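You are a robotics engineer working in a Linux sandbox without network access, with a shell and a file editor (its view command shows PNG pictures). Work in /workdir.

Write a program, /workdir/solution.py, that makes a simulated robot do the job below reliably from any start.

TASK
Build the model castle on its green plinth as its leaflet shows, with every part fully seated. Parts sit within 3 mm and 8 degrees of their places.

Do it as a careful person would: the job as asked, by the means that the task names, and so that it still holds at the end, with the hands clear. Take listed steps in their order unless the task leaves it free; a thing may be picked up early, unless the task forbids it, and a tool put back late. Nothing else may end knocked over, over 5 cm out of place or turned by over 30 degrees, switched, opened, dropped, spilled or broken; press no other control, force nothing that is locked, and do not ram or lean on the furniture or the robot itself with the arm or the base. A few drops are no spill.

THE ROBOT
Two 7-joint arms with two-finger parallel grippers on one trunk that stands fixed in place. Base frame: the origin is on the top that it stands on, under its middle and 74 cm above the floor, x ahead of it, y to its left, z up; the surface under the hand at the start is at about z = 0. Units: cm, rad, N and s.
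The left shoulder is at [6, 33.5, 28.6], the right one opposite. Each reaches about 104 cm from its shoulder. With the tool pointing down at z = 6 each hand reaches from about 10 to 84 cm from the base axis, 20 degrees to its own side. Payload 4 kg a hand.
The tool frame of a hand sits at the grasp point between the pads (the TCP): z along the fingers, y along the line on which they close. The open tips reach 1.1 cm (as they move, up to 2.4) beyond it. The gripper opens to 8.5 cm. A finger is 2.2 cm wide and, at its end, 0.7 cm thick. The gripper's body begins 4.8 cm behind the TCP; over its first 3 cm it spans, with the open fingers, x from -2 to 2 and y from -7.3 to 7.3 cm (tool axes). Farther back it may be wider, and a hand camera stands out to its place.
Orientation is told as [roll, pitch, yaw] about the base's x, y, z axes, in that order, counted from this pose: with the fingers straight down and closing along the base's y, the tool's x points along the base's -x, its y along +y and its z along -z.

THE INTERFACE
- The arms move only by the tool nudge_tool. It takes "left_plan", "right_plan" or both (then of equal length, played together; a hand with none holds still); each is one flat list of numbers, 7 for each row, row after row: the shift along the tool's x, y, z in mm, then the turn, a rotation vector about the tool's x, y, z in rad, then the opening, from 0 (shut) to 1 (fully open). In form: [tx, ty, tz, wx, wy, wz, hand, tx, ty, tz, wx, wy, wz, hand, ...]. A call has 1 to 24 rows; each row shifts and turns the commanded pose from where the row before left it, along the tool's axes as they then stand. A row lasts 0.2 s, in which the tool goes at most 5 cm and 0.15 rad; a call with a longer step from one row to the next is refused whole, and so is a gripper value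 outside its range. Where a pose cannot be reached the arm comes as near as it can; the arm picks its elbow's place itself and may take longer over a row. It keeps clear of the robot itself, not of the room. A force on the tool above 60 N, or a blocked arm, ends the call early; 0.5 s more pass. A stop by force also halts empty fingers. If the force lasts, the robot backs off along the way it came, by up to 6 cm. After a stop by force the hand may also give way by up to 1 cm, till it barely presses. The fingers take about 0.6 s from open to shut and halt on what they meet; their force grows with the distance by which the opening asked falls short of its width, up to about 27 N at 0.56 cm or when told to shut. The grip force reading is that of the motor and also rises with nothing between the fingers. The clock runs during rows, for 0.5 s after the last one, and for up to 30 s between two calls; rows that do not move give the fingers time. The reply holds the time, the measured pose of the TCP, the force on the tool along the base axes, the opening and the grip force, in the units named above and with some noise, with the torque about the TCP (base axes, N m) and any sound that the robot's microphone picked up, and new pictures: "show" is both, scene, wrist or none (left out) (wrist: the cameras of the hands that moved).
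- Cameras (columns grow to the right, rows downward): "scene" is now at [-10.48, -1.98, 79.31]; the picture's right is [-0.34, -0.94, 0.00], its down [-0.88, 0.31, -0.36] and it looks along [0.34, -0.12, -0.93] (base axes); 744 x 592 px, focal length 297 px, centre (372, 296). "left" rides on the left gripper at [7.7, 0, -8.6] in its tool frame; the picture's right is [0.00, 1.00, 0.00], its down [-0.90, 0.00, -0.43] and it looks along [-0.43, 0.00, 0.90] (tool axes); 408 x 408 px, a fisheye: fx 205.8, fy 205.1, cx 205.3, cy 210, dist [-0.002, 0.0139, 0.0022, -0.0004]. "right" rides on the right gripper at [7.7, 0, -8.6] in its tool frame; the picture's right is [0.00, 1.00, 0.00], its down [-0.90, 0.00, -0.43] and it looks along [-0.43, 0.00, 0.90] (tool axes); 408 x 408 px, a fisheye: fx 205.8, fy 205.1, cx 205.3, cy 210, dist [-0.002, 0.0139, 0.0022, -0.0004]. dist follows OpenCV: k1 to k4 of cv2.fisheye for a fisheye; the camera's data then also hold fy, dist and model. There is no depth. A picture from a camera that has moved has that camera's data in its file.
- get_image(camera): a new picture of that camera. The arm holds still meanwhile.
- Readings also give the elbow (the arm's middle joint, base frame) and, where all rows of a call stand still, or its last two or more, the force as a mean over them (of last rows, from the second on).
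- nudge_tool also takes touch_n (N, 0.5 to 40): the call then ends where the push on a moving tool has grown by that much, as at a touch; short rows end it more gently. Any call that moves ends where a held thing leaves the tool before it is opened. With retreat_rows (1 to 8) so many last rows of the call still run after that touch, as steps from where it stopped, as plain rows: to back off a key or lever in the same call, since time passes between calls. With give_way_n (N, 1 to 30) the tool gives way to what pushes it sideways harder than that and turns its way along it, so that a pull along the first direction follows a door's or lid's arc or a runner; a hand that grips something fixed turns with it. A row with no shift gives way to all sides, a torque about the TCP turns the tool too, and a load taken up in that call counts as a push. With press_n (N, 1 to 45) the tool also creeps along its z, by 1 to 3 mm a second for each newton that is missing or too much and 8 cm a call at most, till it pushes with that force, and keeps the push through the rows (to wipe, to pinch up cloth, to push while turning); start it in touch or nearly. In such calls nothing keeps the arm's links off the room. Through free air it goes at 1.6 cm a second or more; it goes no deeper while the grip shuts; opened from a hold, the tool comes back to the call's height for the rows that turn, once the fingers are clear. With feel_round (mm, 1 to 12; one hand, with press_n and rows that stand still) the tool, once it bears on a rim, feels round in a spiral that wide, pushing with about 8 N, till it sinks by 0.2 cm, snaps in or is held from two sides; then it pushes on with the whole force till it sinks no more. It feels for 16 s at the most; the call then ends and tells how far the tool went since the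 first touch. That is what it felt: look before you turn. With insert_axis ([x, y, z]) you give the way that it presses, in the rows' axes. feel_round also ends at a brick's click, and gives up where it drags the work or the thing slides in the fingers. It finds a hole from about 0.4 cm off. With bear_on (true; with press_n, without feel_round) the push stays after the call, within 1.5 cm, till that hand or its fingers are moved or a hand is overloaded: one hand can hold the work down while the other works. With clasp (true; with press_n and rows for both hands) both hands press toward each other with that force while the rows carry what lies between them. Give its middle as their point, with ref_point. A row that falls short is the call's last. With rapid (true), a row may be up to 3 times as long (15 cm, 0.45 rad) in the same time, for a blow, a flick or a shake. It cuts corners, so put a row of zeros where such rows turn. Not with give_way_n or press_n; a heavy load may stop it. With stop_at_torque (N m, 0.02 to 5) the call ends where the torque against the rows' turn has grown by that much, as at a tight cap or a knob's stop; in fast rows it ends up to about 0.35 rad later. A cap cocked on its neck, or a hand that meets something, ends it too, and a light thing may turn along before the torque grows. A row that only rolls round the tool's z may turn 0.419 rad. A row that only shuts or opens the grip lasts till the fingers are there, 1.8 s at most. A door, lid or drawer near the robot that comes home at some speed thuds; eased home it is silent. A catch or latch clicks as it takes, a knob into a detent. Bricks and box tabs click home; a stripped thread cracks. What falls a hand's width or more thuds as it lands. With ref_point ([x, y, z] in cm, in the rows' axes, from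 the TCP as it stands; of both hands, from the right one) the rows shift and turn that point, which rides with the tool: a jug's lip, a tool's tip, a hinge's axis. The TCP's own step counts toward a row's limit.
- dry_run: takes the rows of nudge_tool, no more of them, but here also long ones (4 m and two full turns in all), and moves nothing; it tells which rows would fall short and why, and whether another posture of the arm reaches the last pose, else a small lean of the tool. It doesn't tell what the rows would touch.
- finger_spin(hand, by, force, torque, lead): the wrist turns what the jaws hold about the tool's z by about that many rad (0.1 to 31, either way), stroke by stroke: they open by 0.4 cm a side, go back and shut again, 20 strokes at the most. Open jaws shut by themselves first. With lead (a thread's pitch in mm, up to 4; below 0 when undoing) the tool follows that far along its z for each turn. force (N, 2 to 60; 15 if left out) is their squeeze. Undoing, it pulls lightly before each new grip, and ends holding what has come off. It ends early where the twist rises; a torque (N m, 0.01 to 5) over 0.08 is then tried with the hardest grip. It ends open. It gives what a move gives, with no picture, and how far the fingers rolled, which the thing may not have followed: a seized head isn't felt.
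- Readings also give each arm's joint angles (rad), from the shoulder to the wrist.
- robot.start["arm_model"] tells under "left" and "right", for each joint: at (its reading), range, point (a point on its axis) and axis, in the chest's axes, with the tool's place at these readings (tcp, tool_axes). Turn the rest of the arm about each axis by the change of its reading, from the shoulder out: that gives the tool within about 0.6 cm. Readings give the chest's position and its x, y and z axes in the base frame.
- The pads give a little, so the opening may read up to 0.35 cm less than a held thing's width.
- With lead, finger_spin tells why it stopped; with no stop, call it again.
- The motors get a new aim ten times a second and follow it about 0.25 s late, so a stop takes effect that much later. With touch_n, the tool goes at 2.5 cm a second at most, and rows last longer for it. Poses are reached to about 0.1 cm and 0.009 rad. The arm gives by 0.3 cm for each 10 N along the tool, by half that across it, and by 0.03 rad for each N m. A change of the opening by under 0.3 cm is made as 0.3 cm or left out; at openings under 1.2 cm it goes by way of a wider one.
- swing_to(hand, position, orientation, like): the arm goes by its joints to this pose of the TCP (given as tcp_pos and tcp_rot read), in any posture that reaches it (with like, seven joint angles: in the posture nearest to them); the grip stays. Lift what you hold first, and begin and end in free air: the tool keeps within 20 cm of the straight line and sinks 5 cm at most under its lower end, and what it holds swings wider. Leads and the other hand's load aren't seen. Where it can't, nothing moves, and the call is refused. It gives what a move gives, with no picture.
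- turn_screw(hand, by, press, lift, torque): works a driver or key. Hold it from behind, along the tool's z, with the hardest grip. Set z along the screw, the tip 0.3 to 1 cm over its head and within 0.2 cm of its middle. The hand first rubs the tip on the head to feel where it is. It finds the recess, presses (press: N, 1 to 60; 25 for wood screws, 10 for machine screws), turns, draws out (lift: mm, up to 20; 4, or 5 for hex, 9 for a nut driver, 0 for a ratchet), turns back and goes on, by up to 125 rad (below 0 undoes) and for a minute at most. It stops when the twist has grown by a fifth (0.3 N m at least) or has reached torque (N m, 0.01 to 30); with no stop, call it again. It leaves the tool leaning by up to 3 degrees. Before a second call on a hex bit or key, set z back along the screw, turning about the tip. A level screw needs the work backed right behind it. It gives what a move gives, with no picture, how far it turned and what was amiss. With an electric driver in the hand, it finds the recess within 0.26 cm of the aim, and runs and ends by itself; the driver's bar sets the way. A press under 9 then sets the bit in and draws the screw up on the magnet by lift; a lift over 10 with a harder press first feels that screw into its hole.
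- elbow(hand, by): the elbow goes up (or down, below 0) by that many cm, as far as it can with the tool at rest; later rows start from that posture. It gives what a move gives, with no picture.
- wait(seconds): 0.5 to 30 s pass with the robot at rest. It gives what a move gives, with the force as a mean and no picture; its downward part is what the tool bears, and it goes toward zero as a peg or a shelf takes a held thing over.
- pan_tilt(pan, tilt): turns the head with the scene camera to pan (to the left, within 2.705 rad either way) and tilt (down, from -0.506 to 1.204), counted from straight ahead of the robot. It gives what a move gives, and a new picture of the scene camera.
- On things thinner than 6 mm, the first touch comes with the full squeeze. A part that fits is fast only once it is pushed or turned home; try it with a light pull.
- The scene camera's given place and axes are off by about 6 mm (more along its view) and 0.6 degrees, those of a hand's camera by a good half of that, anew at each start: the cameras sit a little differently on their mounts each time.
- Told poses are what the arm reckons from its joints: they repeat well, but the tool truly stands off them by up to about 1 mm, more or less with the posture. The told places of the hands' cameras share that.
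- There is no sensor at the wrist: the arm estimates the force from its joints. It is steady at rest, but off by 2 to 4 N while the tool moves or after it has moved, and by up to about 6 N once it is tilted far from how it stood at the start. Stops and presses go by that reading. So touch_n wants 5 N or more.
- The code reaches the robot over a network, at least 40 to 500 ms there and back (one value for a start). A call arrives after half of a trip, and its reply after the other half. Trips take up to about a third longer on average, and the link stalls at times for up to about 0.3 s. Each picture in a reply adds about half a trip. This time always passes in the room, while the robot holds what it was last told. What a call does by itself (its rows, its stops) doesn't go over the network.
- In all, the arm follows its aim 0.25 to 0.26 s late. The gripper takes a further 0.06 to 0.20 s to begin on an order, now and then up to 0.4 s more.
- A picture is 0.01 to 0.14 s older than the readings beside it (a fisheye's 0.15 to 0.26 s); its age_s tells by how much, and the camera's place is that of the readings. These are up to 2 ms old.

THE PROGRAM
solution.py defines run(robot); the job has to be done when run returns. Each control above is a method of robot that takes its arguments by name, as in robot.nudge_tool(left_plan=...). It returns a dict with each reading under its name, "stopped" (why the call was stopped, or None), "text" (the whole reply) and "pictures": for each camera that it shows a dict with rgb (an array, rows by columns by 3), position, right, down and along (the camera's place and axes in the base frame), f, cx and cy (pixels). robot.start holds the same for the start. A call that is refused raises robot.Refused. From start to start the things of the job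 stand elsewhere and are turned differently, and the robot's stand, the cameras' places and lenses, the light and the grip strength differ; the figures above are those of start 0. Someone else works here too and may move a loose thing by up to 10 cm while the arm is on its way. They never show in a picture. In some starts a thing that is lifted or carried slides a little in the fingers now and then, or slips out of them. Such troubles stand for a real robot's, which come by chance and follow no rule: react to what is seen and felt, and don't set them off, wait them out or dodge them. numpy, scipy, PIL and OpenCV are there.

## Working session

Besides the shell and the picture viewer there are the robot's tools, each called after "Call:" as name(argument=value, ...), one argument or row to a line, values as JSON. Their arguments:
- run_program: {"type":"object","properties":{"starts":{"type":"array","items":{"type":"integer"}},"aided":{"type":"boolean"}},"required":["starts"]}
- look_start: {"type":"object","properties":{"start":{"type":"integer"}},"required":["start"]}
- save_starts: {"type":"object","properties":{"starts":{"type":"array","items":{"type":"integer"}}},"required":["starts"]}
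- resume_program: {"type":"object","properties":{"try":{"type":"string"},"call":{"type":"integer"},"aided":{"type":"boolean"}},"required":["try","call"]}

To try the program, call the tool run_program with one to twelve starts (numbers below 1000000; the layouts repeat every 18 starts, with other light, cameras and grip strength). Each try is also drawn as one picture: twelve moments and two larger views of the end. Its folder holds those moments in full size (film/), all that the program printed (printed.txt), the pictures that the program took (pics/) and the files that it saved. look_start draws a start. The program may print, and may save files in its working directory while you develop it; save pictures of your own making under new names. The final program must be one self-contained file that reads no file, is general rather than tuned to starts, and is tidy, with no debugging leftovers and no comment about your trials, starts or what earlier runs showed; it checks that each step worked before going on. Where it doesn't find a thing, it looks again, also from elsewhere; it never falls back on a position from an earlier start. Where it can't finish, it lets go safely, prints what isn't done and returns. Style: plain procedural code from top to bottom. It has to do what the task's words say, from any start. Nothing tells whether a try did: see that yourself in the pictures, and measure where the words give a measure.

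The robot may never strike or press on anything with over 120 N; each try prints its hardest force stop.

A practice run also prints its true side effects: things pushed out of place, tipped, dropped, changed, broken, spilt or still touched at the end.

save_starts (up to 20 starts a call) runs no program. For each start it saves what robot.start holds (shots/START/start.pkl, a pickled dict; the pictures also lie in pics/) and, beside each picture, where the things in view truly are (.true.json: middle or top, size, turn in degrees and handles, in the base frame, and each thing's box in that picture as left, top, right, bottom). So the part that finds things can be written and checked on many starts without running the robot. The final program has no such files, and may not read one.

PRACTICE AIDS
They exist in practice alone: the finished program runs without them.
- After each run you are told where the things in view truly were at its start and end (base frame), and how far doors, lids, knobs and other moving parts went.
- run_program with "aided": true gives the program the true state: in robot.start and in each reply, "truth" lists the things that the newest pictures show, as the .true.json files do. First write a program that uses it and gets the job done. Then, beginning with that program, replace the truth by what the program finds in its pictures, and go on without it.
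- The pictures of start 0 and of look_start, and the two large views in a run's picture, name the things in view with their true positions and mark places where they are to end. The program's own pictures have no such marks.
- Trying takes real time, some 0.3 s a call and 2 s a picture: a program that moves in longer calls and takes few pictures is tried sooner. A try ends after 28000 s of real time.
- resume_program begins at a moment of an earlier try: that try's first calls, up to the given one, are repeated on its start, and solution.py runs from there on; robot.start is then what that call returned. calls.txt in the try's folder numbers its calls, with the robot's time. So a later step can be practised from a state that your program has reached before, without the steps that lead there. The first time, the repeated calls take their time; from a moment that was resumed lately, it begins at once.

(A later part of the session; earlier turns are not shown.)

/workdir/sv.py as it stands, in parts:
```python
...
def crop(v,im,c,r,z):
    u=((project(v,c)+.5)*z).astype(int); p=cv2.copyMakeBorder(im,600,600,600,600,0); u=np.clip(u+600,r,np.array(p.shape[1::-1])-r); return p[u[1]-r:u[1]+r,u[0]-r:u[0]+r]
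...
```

View /workdir/runs/039_start348/film.png

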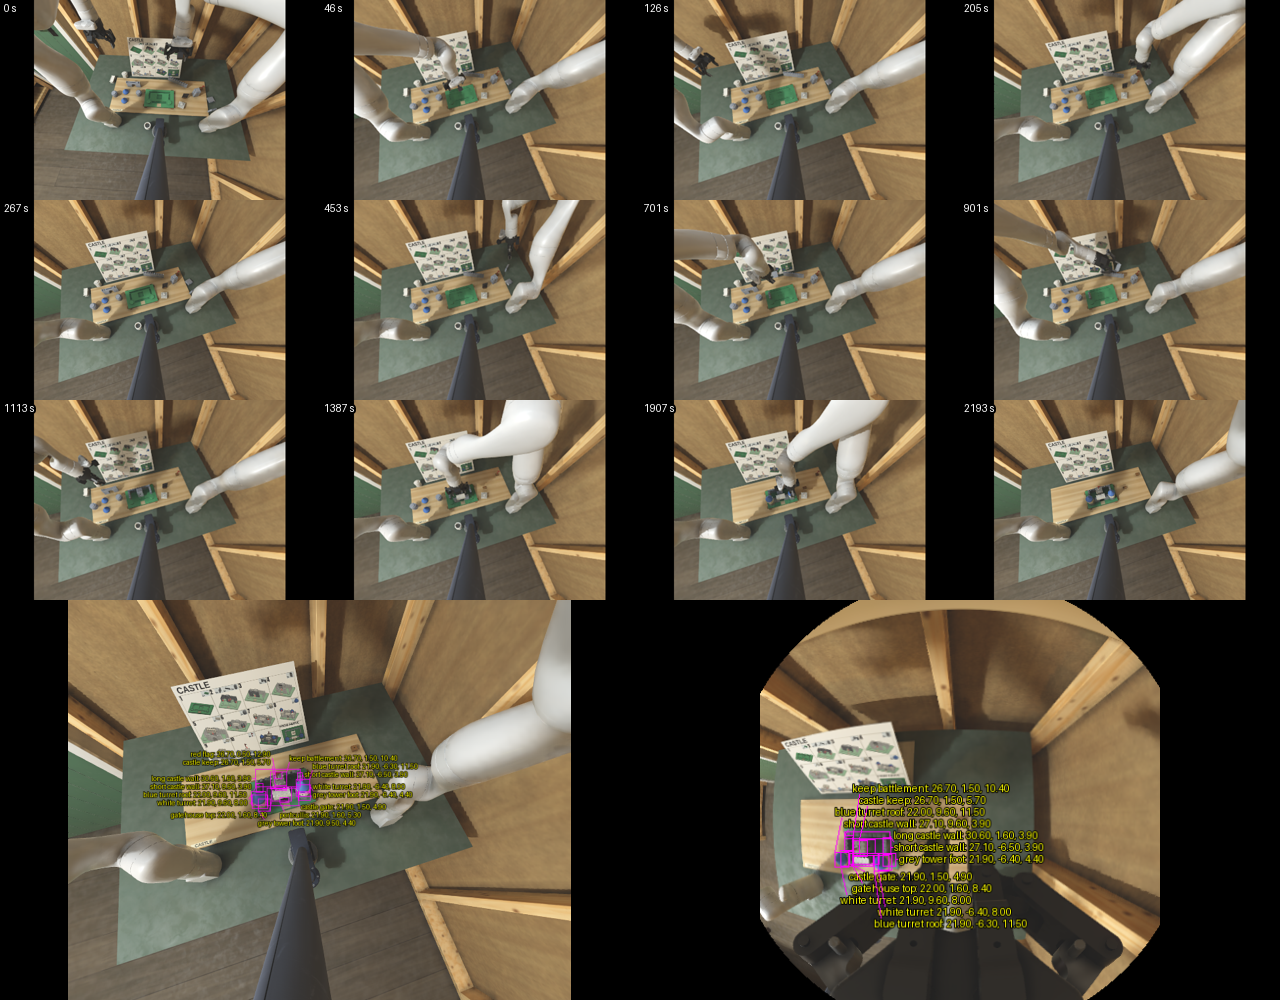

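Call:
run_program(
  starts=[345,346,349,352,354,355,356,358],
  aided=false,
)

```text
start 345: the program ran to its end; ended at 1548 s after 651 calls; force stops 0; side effects: none; picture: runs/040_start345/film.png
truly, at the start (base frame, cm): long castle wall middle [51.4, -15.2, 0.6], turned -90.0 degrees; short castle wall middle [16.5, -4.2, 2.3], turned 103.0 degrees; short castle wall middle [33.9, -39.7, 0.6], turned -6.0 degrees; castle gate middle [41.0, 23.0, 4.2], turned -90.0 degrees; portcullis middle [32.5, -18.5, 4.6], turned -90.0 degrees; gatehouse top middle [50.6, 39.5, 1.3], turned 105.0 degrees; grey tower foot middle [40.8, 40.7, 2.8], turned -124.0 degrees; white turret middle [15.9, 29.0, 2.7], turned 23.0 degrees; blue turret roof middle [20.8, 39.1, 3.0], turned -54.0 degrees; grey tower foot middle [45.3, 10.3, 3.1], turned -105.0 degrees; white turret middle [18.4, 10.3, 3.1], turned -17.0 degrees; blue turret roof middle [31.5, 35.3, 3.0], turned -90.0 degrees; castle keep middle [23.4, -43.2, 2.0], turned 7.0 degrees; keep battlement middle [49.6, -31.2, 2.1], turned -157.0 degrees; red flag middle [41.5, -33.5, 3.5], turned -90.0 degrees; castle leaflet middle [63.4, 1.2, 13.3], turned -89.0 degrees
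truly, at the end (base frame, cm): long castle wall middle [35.6, 1.4, 3.9], turned -90.0 degrees; short castle wall middle [32.2, 9.4, 3.9], turned -180.0 degrees; short castle wall middle [32.1, -6.6, 3.9], turned 0.0 degrees; castle gate middle [26.9, 1.5, 4.9], turned -90.0 degrees; portcullis middle [26.9, 1.5, 5.3], turned 90.0 degrees; gatehouse top middle [26.9, 1.5, 8.4], turned -90.0 degrees; grey tower foot middle [26.9, -6.5, 4.4], turned 33.0 degrees; white turret middle [27.0, -6.5, 8.0], turned 121.0 degrees; blue turret roof middle [26.9, 9.5, 11.5], turned 66.0 degrees; grey tower foot middle [26.9, 9.5, 4.4], turned -139.0 degrees; white turret middle [26.9, 9.5, 8.0], turned -108.0 degrees; blue turret roof middle [27.0, -6.5, 11.5], turned -148.0 degrees; castle keep middle [31.7, 1.5, 5.7], turned -90.0 degrees; keep battlement middle [31.7, 1.5, 10.4], turned 0.0 degrees; red flag middle [31.7, 0.4, 12.9], turned -89.0 degrees
The castle is built.

start 346: the program ran to its end; ended at 1400 s after 642 calls; force stops 0; side effects: none; picture: runs/040_start346/film.png
truly, at the start (base frame, cm): long castle wall middle [42.3, -8.3, 3.2], turned -153.0 degrees; short castle wall middle [15.9, 11.8, 2.8], turned 3.0 degrees; short castle wall middle [38.4, -18.0, 3.2], turned -149.0 degrees; castle gate middle [41.0, 33.0, 4.2], turned -90.0 degrees; portcullis middle [32.5, -8.5, 4.6], turned -90.0 degrees; gatehouse top middle [32.2, 37.0, 2.5], turned -42.0 degrees; grey tower foot middle [18.7, 27.3, 3.1], turned -51.0 degrees; white turret middle [21.3, 37.5, 3.1], turned -144.0 degrees; blue turret roof middle [24.4, 49.4, 3.0], turned 82.0 degrees; grey tower foot middle [43.2, 17.8, 3.1], turned 129.0 degrees; white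 turret middle [48.5, 40.7, 3.1], turned -55.0 degrees; blue turret roof middle [33.0, 49.3, 3.0], turned 67.0 degrees; castle keep middle [24.2, -25.5, 5.0], turned 165.0 degrees; keep battlement middle [47.6, -20.2, 2.3], turned -21.0 degrees; red flag middle [41.5, -23.6, 3.5], turned -90.0 degrees; castle leaflet middle [64.3, 6.8, 13.3], turned -90.0 degrees
truly, at the end (base frame, cm): long castle wall middle [35.7, 11.5, 3.9], turned 90.0 degrees; short castle wall middle [32.2, 3.5, 3.9], turned 0.0 degrees; short castle wall middle [32.2, 19.4, 3.9], turned -180.0 degrees; castle gate middle [26.9, 11.5, 4.9], turned 90.0 degrees; portcullis middle [26.9, 11.5, 5.3], turned 90.0 degrees; gatehouse top middle [26.9, 11.5, 8.4], turned -90.0 degrees; grey tower foot middle [27.0, 19.5, 4.4], turned 169.0 degrees; white turret middle [27.0, 19.5, 8.0], turned 112.0 degrees; blue turret roof middle [27.0, 3.3, 11.5], turned 69.0 degrees; grey tower foot middle [27.0, 3.4, 4.4], turned -97.0 degrees; white turret middle [27.0, 3.4, 8.0], turned 75.0 degrees; blue turret roof middle [27.0, 19.5, 11.5], turned -22.0 degrees; castle keep middle [31.8, 11.5, 5.7], turned -90.0 degrees; keep battlement middle [31.8, 11.5, 10.4], turned 90.0 degrees; red flag middle [31.8, 10.4, 12.9], turned -91.0 degrees
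The castle is built.

start 349: the program ran to its end; ended at 1948 s after 884 calls; force stops 0; side effects: none; picture: runs/040_start349/film.png
truly, at the start (base frame, cm): long castle wall middle [36.5, -10.0, 3.2], turned -90.0 degrees; short castle wall middle [15.7, -10.1, 3.2], turned -121.0 degrees; short castle wall middle [19.2, -30.1, 0.6], turned 4.0 degrees; castle gate middle [36.0, 33.0, 4.2], turned -90.0 degrees; portcullis middle [27.5, -8.5, 4.6], turned -90.0 degrees; gatehouse top middle [17.2, 50.5, 2.3], turned 116.0 degrees; grey tower foot middle [10.7, 15.0, 2.6], turned -87.0 degrees; white turret middle [4.4, 6.3, 2.2], turned -135.0 degrees; blue turret roof middle [42.6, 38.6, 3.0], turned -101.0 degrees; grey tower foot middle [27.1, 27.3, 3.1], turned 81.0 degrees; white turret middle [31.8, 47.6, 3.1], turned -48.0 degrees; blue turret roof middle [23.5, 50.6, 2.8], turned 85.0 degrees; castle keep middle [40.2, -32.4, 2.0], turned 176.0 degrees; keep battlement middle [45.5, -19.5, 2.0], turned -152.0 degrees; red flag middle [36.5, -23.5, 3.5], turned -90.0 degrees; castle leaflet middle [57.2, 7.9, 13.3], turned -87.0 degrees
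truly, at the end (base frame, cm): long castle wall middle [30.6, 11.5, 3.9], turned 90.0 degrees; short castle wall middle [27.1, 19.6, 3.9], turned -180.0 degrees; short castle wall middle [27.1, 3.5, 3.9], turned -180.0 degrees; castle gate middle [21.9, 11.6, 4.9], turned 90.0 degrees; portcullis middle [21.8, 11.6, 5.3], turned 90.0 degrees; gatehouse top middle [21.9, 11.6, 8.4], turned 90.0 degrees; grey tower foot middle [21.9, 3.5, 4.4], turned 176.0 degrees; white turret middle [21.9, 19.6, 8.0], turned 101.0 degrees; blue turret roof middle [21.9, 3.4, 11.5], turned 170.0 degrees; grey tower foot middle [21.9, 19.5, 4.4], turned -55.0 degrees; white turret middle [21.8, 3.5, 8.0], turned -138.0 degrees; blue turret roof middle [21.9, 19.6, 11.5], turned 75.0 degrees; castle keep middle [26.7, 11.6, 5.7], turned -180.0 degrees; keep battlement middle [26.7, 11.6, 10.4], turned -180.0 degrees; red flag middle [26.7, 10.5, 12.9], turned -92.0 degrees
short wall: the short wall has slipped out of the left hand
short wall: the short wall does not go in
portcullis: the portcullis has slipped out of the left hand
tower foot: the tower foot has slid in the right hand
tower foot: the tower foot has slipped out of the right hand
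The castle is built.

start 352: the program ran to its end; ended at 1563 s after 630 calls; force stops 0; side effects: none; picture: runs/040_start352/film.png
truly, at the start (base frame, cm): long castle wall middle [45.0, -17.4, 3.2], turned -84.0 degrees; short castle wall middle [27.4, -36.5, 3.2], turned 157.0 degrees; short castle wall middle [18.6, -12.8, 3.2], turned 123.0 degrees; castle gate middle [41.0, 13.0, 4.2], turned -90.0 degrees; portcullis middle [32.5, -28.5, 4.6], turned -90.0 degrees; gatehouse top middle [51.8, 13.4, 1.3], turned -90.0 degrees; grey tower foot middle [16.0, 29.6, 2.6], turned -65.0 degrees; white turret middle [50.3, 24.5, 2.8], turned 56.0 degrees; blue turret roof middle [20.5, 22.1, 3.0], turned -4.0 degrees; grey tower foot middle [34.2, 7.2, 3.1], turned -172.0 degrees; white turret middle [18.4, 12.3, 3.1], turned -2.0 degrees; blue turret roof middle [16.9, -0.5, 2.8], turned 27.0 degrees; castle keep middle [12.4, -40.2, 2.0], turned -150.0 degrees; keep battlement middle [35.9, -36.2, 2.3], turned 151.0 degrees; red flag middle [41.5, -43.5, 3.5], turned -90.0 degrees; castle leaflet middle [62.9, -12.8, 13.3], turned -92.0 degrees
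truly, at the end (base frame, cm): long castle wall middle [35.6, -8.4, 3.9], turned 90.0 degrees; short castle wall middle [32.2, -16.4, 3.9], turned 180.0 degrees; short castle wall middle [32.1, -0.4, 3.9], turned 0.0 degrees; castle gate middle [26.9, -8.4, 4.9], turned 90.0 degrees; portcullis middle [27.0, -8.4, 5.3], turned 90.0 degrees; gatehouse top middle [27.0, -8.4, 8.4], turned 90.0 degrees; grey tower foot middle [27.0, -16.5, 4.4], turned -174.0 degrees; white turret middle [27.0, -16.4, 8.0], turned -166.0 degrees; blue turret roof middle [27.1, -0.4, 11.5], turned -93.0 degrees; grey tower foot middle [27.0, -0.5, 4.4], turned 16.0 degrees; white turret middle [27.0, -0.4, 8.0], turned -95.0 degrees; blue turret roof middle [27.0, -16.4, 11.5], turned 141.0 degrees; castle keep middle [31.8, -8.4, 5.7], turned 0.0 degrees; keep battlement middle [31.7, -8.4, 10.4], turned 90.0 degrees; red flag middle [31.7, -9.5, 12.9], turned -92.0 degrees
gatehouse top: the right hand did not get there: no way
The castle is built.

start 354: the program ran to its end; ended at 1514 s after 644 calls; force stops 0; side effects: none; picture: runs/040_start354/film.png
truly, at the start (base frame, cm): long castle wall middle [37.6, -17.8, 3.2], turned -107.0 degrees; short castle wall middle [15.3, -6.1, 3.2], turned 75.0 degrees; short castle wall middle [17.7, -24.1, 3.2], turned -10.0 degrees; castle gate middle [36.0, 18.0, 4.2], turned -90.0 degrees; portcullis middle [27.5, -23.5, 4.6], turned -90.0 degrees; gatehouse top middle [46.8, 24.5, 1.3], turned -104.0 degrees; grey tower foot middle [35.8, 31.7, 3.1], turned -64.0 degrees; white turret middle [13.8, 21.9, 3.1], turned -124.0 degrees; blue turret roof middle [11.7, 9.9, 2.7], turned 118.0 degrees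; grey tower foot middle [43.1, 13.9, 3.1], turned -174.0 degrees; white turret middle [26.5, 22.5, 3.1], turned -90.0 degrees; blue turret roof middle [19.3, 35.6, 2.8], turned -80.0 degrees; castle keep middle [21.6, -31.6, 5.0], turned -99.0 degrees; keep battlement middle [30.7, -35.7, 2.3], turned -69.0 degrees; red flag middle [36.5, -38.5, 3.5], turned -90.0 degrees; castle leaflet middle [58.2, -6.1, 13.3], turned -88.0 degrees
truly, at the end (base frame, cm): long castle wall middle [30.6, -3.5, 3.9], turned 90.0 degrees; short castle wall middle [27.2, -11.5, 3.9], turned 180.0 degrees; short castle wall middle [27.1, 4.5, 3.9], turned 180.0 degrees; castle gate middle [22.0, -3.5, 4.9], turned -90.0 degrees; portcullis middle [21.9, -3.5, 5.3], turned -90.0 degrees; gatehouse top middle [22.0, -3.5, 8.4], turned 90.0 degrees; grey tower foot middle [22.0, 4.5, 4.4], turned 50.0 degrees; white turret middle [22.0, 4.6, 8.0], turned 139.0 degrees; blue turret roof middle [22.0, 4.6, 11.5], turned 12.0 degrees; grey tower foot middle [21.9, -11.5, 4.4], turned -101.0 degrees; white turret middle [21.9, -11.5, 8.0], turned -180.0 degrees; blue turret roof middle [21.9, -11.4, 11.5], turned -2.0 degrees; castle keep middle [26.7, -3.5, 5.7], turned 0.0 degrees; keep battlement middle [26.7, -3.4, 10.4], turned 90.0 degrees; red flag middle [26.7, -4.5, 12.9], turned -91.0 degrees
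portcullis: the portcullis has slipped out of the left hand
The castle is built.

start 355: the program ran to its end; ended at 2207 s after 925 calls; force stops 0; side effects: none; picture: runs/040_start355/film.png
truly, at the start (base frame, cm): long castle wall middle [46.3, -9.7, 3.2], turned 86.0 degrees; short castle wall middle [45.1, -22.7, 3.2], turned -114.0 degrees; short castle wall middle [37.1, -17.7, 3.2], turned 127.0 degrees; castle gate middle [41.0, 33.0, 4.2], turned -90.0 degrees; portcullis middle [32.5, -8.5, 4.6], turned -90.0 degrees; gatehouse top middle [47.2, 36.5, 2.5], turned 26.0 degrees; grey tower foot middle [16.2, 11.9, 2.7], turned -111.0 degrees; white turret middle [19.9, 30.7, 3.1], turned 39.0 degrees; blue turret roof middle [25.5, 49.4, 3.0], turned -23.0 degrees; grey tower foot middle [45.0, 11.3, 3.1], turned -11.0 degrees; white turret middle [31.5, 37.5, 3.1], turned -90.0 degrees; blue turret roof middle [33.7, 44.4, 3.0], turned 17.0 degrees; castle keep middle [25.9, -32.2, 2.0], turned -25.0 degrees; keep battlement middle [18.9, -26.5, 2.0], turned 156.0 degrees; red flag middle [41.5, -23.5, 3.5], turned -90.0 degrees; castle leaflet middle [61.4, 9.8, 13.3], turned -87.0 degrees
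truly, at the end (base frame, cm): long castle wall middle [35.6, 11.6, 3.9], turned -90.0 degrees; short castle wall middle [32.1, 3.6, 3.9], turned -180.0 degrees; short castle wall middle [32.2, 19.6, 3.9], turned 0.0 degrees; castle gate middle [26.9, 11.6, 4.9], turned 90.0 degrees; portcullis middle [26.9, 11.7, 5.3], turned -90.0 degrees; gatehouse top middle [26.9, 11.6, 8.4], turned 90.0 degrees; grey tower foot middle [27.0, 3.6, 4.4], turned -176.0 degrees; white turret middle [26.9, 19.6, 8.0], turned 54.0 degrees; blue turret roof middle [26.9, 3.6, 11.5], turned -38.0 degrees; grey tower foot middle [26.9, 19.6, 4.4], turned -126.0 degrees; white turret middle [27.0, 3.6, 8.0], turned 106.0 degrees; blue turret roof middle [26.9, 19.6, 11.5], turned -75.0 degrees; castle keep middle [31.7, 11.6, 5.7], turned 0.0 degrees; keep battlement middle [31.8, 11.7, 10.4], turned -90.0 degrees; red flag middle [31.7, 10.6, 12.9], turned -89.0 degrees
short wall: the short wall does not go in
short wall: the short wall has slid in the right hand
long wall: the long wall has slid in the right hand
gatehouse top: the gatehouse top has slipped out of the left hand
tower foot: the tower foot has slipped out of the right hand
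turret: the turret has slipped out of the right hand
The castle is built.

start 356: the program ran to its end; ended at 1697 s after 739 calls; force stops 0; side effects: none; picture: runs/040_start356/film.png
truly, at the start (base frame, cm): long castle wall middle [45.6, -3.1, 3.2], turned -83.0 degrees; short castle wall middle [27.8, -21.7, 3.2], turned 11.0 degrees; short castle wall middle [14.6, -31.3, 0.6], turned 54.0 degrees; castle gate middle [41.0, 23.0, 4.2], turned -90.0 degrees; portcullis middle [32.5, -18.5, 4.6], turned -90.0 degrees; gatehouse top middle [38.7, 35.3, 2.5], turned -2.0 degrees; grey tower foot middle [25.6, 17.9, 3.1], turned 16.0 degrees; white turret middle [18.8, 27.8, 3.1], turned -55.0 degrees; blue turret roof middle [48.9, 30.2, 3.0], turned 35.0 degrees; grey tower foot middle [34.8, 20.6, 3.1], turned 30.0 degrees; white turret middle [26.9, 27.1, 3.1], turned 15.0 degrees; blue turret roof middle [43.5, 41.3, 2.6], turned -107.0 degrees; castle keep middle [42.7, -25.9, 5.0], turned -106.0 degrees; keep battlement middle [19.8, -22.9, 2.3], turned 174.0 degrees; red flag middle [41.5, -33.5, 3.5], turned -90.0 degrees; castle leaflet middle [61.7, 1.8, 13.3], turned -91.0 degrees
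truly, at the end (base frame, cm): long castle wall middle [35.6, 1.5, 3.9], turned -90.0 degrees; short castle wall middle [32.1, 9.5, 3.9], turned 0.0 degrees; short castle wall middle [32.2, -6.4, 3.9], turned 0.0 degrees; castle gate middle [26.9, 1.5, 4.9], turned -90.0 degrees; portcullis middle [26.9, 1.5, 5.3], turned 90.0 degrees; gatehouse top middle [27.0, 1.6, 8.4], turned -90.0 degrees; grey tower foot middle [26.9, 9.5, 4.4], turned -114.0 degrees; white turret middle [26.9, 9.5, 8.0], turned 177.0 degrees; blue turret roof middle [26.9, 9.5, 11.5], turned -56.0 degrees; grey tower foot middle [27.0, -6.5, 4.4], turned -75.0 degrees; white turret middle [27.0, -6.4, 8.0], turned -78.0 degrees; blue turret roof middle [27.0, -6.4, 11.5], turned 95.0 degrees; castle keep middle [31.7, 1.5, 5.7], turned 91.0 degrees; keep battlement middle [31.7, 1.5, 10.4], turned 91.0 degrees; red flag middle [31.7, 0.4, 12.9], turned -87.0 degrees
short wall: the short wall has slid in the left hand
short wall: the right hand did not get there: out of reach
short wall: the right hand did not get there: no way
keep: the keep has slipped out of the right hand
tower foot: the tower foot has slid in the right hand
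The castle is built.

start 358: the program ran to its end; ended at 1500 s after 621 calls; force stops 0; side effects: none; picture: runs/040_start358/film.png
truly, at the start (base frame, cm): long castle wall middle [46.5, 0.5, 3.2], turned 110.0 degrees; short castle wall middle [14.4, -12.4, 0.6], turned -69.0 degrees; short castle wall middle [25.8, -34.9, 3.2], turned 156.0 degrees; castle gate middle [41.0, 23.0, 4.2], turned -90.0 degrees; portcullis middle [32.5, -18.5, 4.6], turned -90.0 degrees; gatehouse top middle [21.1, 38.3, 2.5], turned 99.0 degrees; grey tower foot middle [19.3, 17.5, 3.1], turned -47.0 degrees; white turret middle [38.3, 37.9, 3.1], turned 51.0 degrees; blue turret roof middle [50.9, 27.8, 2.6], turned 148.0 degrees; grey tower foot middle [31.5, 19.5, 3.1], turned -90.0 degrees; white turret middle [25.3, 28.7, 3.1], turned -98.0 degrees; blue turret roof middle [47.0, 36.4, 3.0], turned -116.0 degrees; castle keep middle [44.4, -24.8, 5.0], turned 3.0 degrees; keep battlement middle [34.7, -32.2, 2.3], turned 88.0 degrees; red flag middle [41.5, -33.5, 3.5], turned -90.0 degrees; castle leaflet middle [61.5, 1.5, 13.3], turned -90.0 degrees
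truly, at the end (base frame, cm): long castle wall middle [35.6, 1.5, 3.9], turned -90.0 degrees; short castle wall middle [32.1, -6.5, 3.9], turned -180.0 degrees; short castle wall middle [32.1, 9.5, 3.9], turned 0.0 degrees; castle gate middle [26.9, 1.5, 4.9], turned -90.0 degrees; portcullis middle [26.9, 1.5, 5.3], turned 90.0 degrees; gatehouse top middle [26.9, 1.6, 8.4], turned -90.0 degrees; grey tower foot middle [26.9, -6.4, 4.4], turned -75.0 degrees; white turret middle [26.8, 9.5, 8.0], turned -39.0 degrees; blue turret roof middle [26.8, 9.6, 11.5], turned 59.0 degrees; grey tower foot middle [26.9, 9.5, 4.4], turned 64.0 degrees; white turret middle [26.9, -6.4, 8.0], turned 172.0 degrees; blue turret roof middle [27.0, -6.3, 11.5], turned 144.0 degrees; castle keep middle [31.7, 1.5, 5.7], turned 180.0 degrees; keep battlement middle [31.7, 1.5, 10.4], turned 90.0 degrees; red flag middle [31.8, 0.4, 12.9], turned -88.0 degrees
roof: the roof is not where it was seen
The castle is built.
```

```bash
cd /workdir
md5sum solution.py sol_039.py runs/039_start*/solution.py runs/040_start*/solution.py | cut -d' ' -f1 | sort | uniq -c
cat runs/039_start*/printed.txt runs/040_start*/printed.txt | sed -E 's/^[a-z ]+: //' | grep -oE "slipped out|has slid|does not go in|not where it was seen|did not get hold|did not get there|not in its seat|castle is built|Not done" | sort | uniq -c
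echo "tries with a slip:"; grep -l "slipped out" runs/039_start*/printed.txt runs/040_start*/printed.txt | wc -l
python3 - <<'E'
from PIL import Image, ImageDraw
import glob,os,re
ds=sorted(glob.glob('runs/039_start*')+glob.glob('runs/040_start*'))
out=Image.new('RGB',(4*340,4*300))
for k,d in enumerate(ds):
    fs=[f for f in glob.glob(d+'/pics/*.png') if 'scene' not in f]
    fs.sort(key=lambda f:int(os.path.basename(f).split('_')[0]))
    im=Image.open(fs[-2]).convert('RGB').crop((84,40,324,252)).resize((340,300),Image.LANCZOS)
    ImageDraw.Draw(im).text((4,4),d.split('start')[1],fill=(255,255,0))
    out.paste(im,(k%4*340,k//4*300))
out.save('final_ends.png')
E
```

```text
     18 166d8d11bb456b658652a7388cd6d310
     16 castle is built
      1 did not get hold
      5 did not get there
      5 does not go in
      8 has slid
      4 not where it was seen
     14 slipped out
tries with a slip:
7
```

View /workdir/final_ends.png

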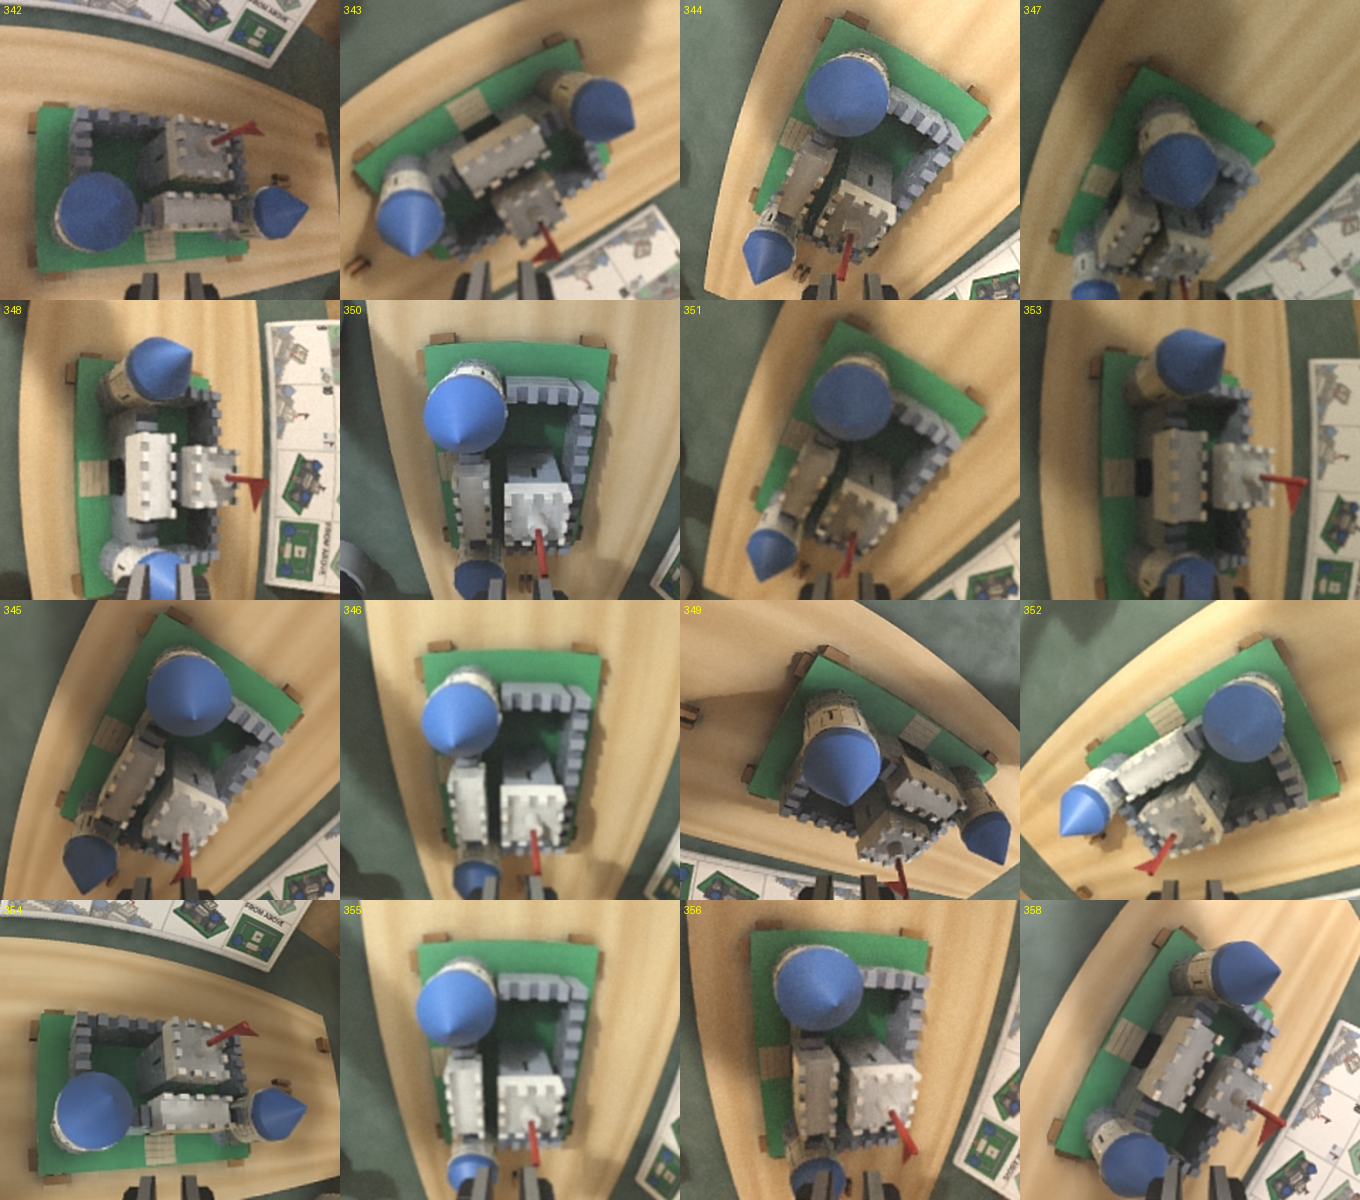

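Call:
run_program(
  starts=[357,359],
  aided=false,
)

```text
start 357: the program ran to its end; ended at 2008 s after 887 calls; force stops 0; side effects: none; picture: runs/041_start357/film.png
truly, at the start (base frame, cm): long castle wall middle [42.5, -6.5, 3.2], turned -32.0 degrees; short castle wall middle [14.7, -26.6, 0.6], turned 108.0 degrees; short castle wall middle [26.3, -10.5, 3.2], turned 85.0 degrees; castle gate middle [41.0, 33.0, 4.2], turned -90.0 degrees; portcullis middle [32.5, -8.5, 4.6], turned -90.0 degrees; gatehouse top middle [48.2, 38.6, 2.5], turned -119.0 degrees; grey tower foot middle [46.8, 46.6, 3.1], turned -28.0 degrees; white turret middle [19.6, 36.5, 3.1], turned 167.0 degrees; blue turret roof middle [20.2, 45.1, 3.0], turned 23.0 degrees; grey tower foot middle [31.5, 29.5, 3.1], turned -90.0 degrees; white turret middle [35.2, 36.5, 3.1], turned -123.0 degrees; blue turret roof middle [34.8, 46.4, 3.0], turned 9.0 degrees; castle keep middle [46.7, -19.4, 5.0], turned 164.0 degrees; keep battlement middle [17.2, -10.7, 2.1], turned 60.0 degrees; red flag middle [41.5, -23.5, 3.5], turned -90.0 degrees; castle plinth middle [30.5, 11.5, 2.0], turned -90.0 degrees
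truly, at the end (base frame, cm): long castle wall middle [35.5, 11.5, 3.9], turned 90.0 degrees; short castle wall middle [32.1, 3.5, 3.9], turned 180.0 degrees; short castle wall middle [32.1, 19.5, 3.9], turned 0.0 degrees; castle gate middle [26.8, 11.5, 4.9], turned -90.0 degrees; portcullis middle [26.8, 11.4, 5.3], turned -90.0 degrees; gatehouse top middle [26.9, 11.5, 8.4], turned -90.0 degrees; grey tower foot middle [26.8, 3.5, 4.4], turned 5.0 degrees; white turret middle [26.8, 3.5, 8.0], turned 2.0 degrees; blue turret roof middle [26.9, 3.5, 11.5], turned -157.0 degrees; grey tower foot middle [26.9, 19.5, 4.4], turned 144.0 degrees; white turret middle [26.9, 19.5, 8.0], turned 146.0 degrees; blue turret roof middle [26.9, 19.6, 11.5], turned -81.0 degrees; castle keep middle [31.6, 11.5, 5.7], turned -180.0 degrees; keep battlement middle [31.6, 11.5, 10.4], turned -90.0 degrees; red flag middle [31.7, 10.4, 12.9], turned -92.0 degrees
short wall: the short wall has slipped out of the left hand
short wall: the short wall does not go in
long wall: the long wall has slid in the right hand
long wall: the long wall has slipped out of the left hand
portcullis: the portcullis has slid in the right hand
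portcullis: the portcullis has slipped out of the right hand
gatehouse top: the gatehouse top has slipped out of the left hand
The castle is built.

start 359: the program ran to its end; ended at 1173 s after 561 calls; force stops 0; side effects: none; picture: runs/041_start359/film.png
truly, at the start (base frame, cm): long castle wall middle [44.9, -10.6, 3.2], turned -66.0 degrees; short castle wall middle [37.8, -26.2, 3.2], turned -63.0 degrees; short castle wall middle [37.3, -17.2, 3.2], turned 87.0 degrees; castle gate middle [41.0, 33.0, 4.2], turned -90.0 degrees; portcullis middle [32.5, -8.5, 4.6], turned -90.0 degrees; gatehouse top middle [49.5, 41.7, 2.4], turned -178.0 degrees; grey tower foot middle [18.8, 25.5, 3.1], turned 84.0 degrees; white turret middle [23.8, 34.0, 3.1], turned -90.0 degrees; blue turret roof middle [18.4, 49.5, 2.7], turned -73.0 degrees; grey tower foot middle [46.0, 16.6, 3.1], turned -112.0 degrees; white turret middle [35.0, 37.7, 3.1], turned -7.0 degrees; blue turret roof middle [45.4, 50.6, 2.8], turned 50.0 degrees; castle keep middle [20.5, -24.8, 5.0], turned -142.0 degrees; keep battlement middle [26.6, -17.8, 2.3], turned 110.0 degrees; red flag middle [41.5, -23.5, 3.5], turned -90.0 degrees; castle plinth middle [30.5, 11.5, 2.0], turned -90.0 degrees
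truly, at the end (base frame, cm): long castle wall middle [35.6, 11.5, 3.9], turned 90.0 degrees; short castle wall middle [32.0, 3.5, 3.9], turned 180.0 degrees; short castle wall middle [32.1, 19.5, 3.9], turned 180.0 degrees; castle gate middle [26.8, 11.6, 4.9], turned -90.0 degrees; portcullis middle [26.8, 11.6, 5.3], turned 90.0 degrees; gatehouse top middle [26.9, 11.5, 8.4], turned 90.0 degrees; grey tower foot middle [26.9, 19.5, 4.4], turned -83.0 degrees; white turret middle [26.9, 19.6, 8.0], turned -179.0 degrees; blue turret roof middle [26.7, 3.6, 11.5], turned 22.0 degrees; grey tower foot middle [26.8, 3.6, 4.4], turned -37.0 degrees; white turret middle [26.8, 3.6, 8.0], turned -97.0 degrees; blue turret roof middle [26.9, 19.6, 11.5], turned 60.0 degrees; castle keep middle [31.7, 11.5, 5.7], turned -90.0 degrees; keep battlement middle [31.7, 11.4, 10.4], turned 90.0 degrees; red flag middle [31.6, 10.3, 12.9], turned -92.0 degrees
The castle is built.
```

```bash
cd /workdir
md5sum solution.py runs/0{39,40,41}_start*/solution.py | cut -d' ' -f1 | sort | uniq -c
cat runs/0{39,40,41}_start*/printed.txt | grep -oE "slipped out|has slid|does not go in|not where it was seen|did not get hold|did not get there|not in its seat|castle is built|Not done" | sort | uniq -c
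echo "tries with a slip: $(grep -l 'slipped out' runs/0{39,40,41}_start*/printed.txt | wc -l)"
python3 - <<'E'
from PIL import Image, ImageDraw
import glob,os
ds=sorted(glob.glob('runs/041_start*'))
out=Image.new('RGB',(2*480,424))
for k,d in enumerate(ds):
    fs=sorted((f for f in glob.glob(d+'/pics/*.png') if 'scene' not in f),key=lambda f:int(os.path.basename(f).split('_')[0]))
    im=Image.open(fs[-2]).convert('RGB').crop((84,40,324,252)).resize((480,424),Image.LANCZOS)
    ImageDraw.Draw(im).text((4,4),d.split('start')[1],fill=(255,255,0)); out.paste(im,(k*480,0))
out.save('final_ends2.png')
E
```

```text
     19 166d8d11bb456b658652a7388cd6d310
     18 castle is built
      1 did not get hold
      5 did not get there
      6 does not go in
     10 has slid
      4 not where it was seen
     18 slipped out
tries with a slip: 8
```

View /workdir/final_ends2.png

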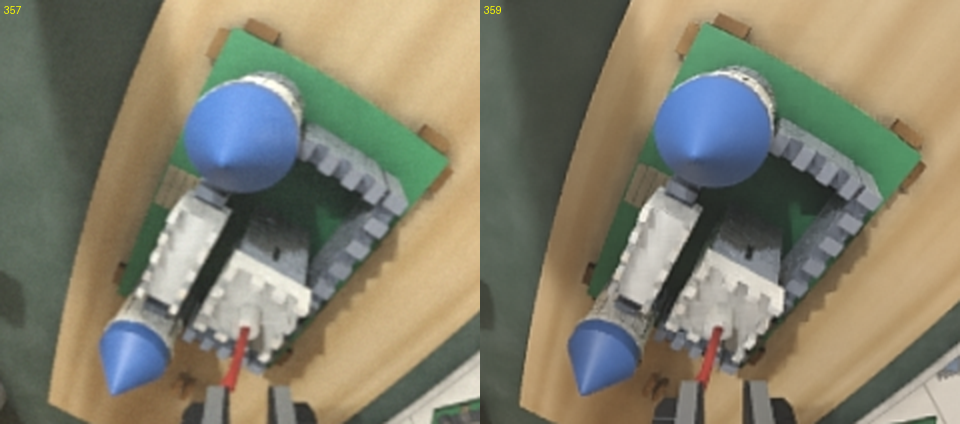

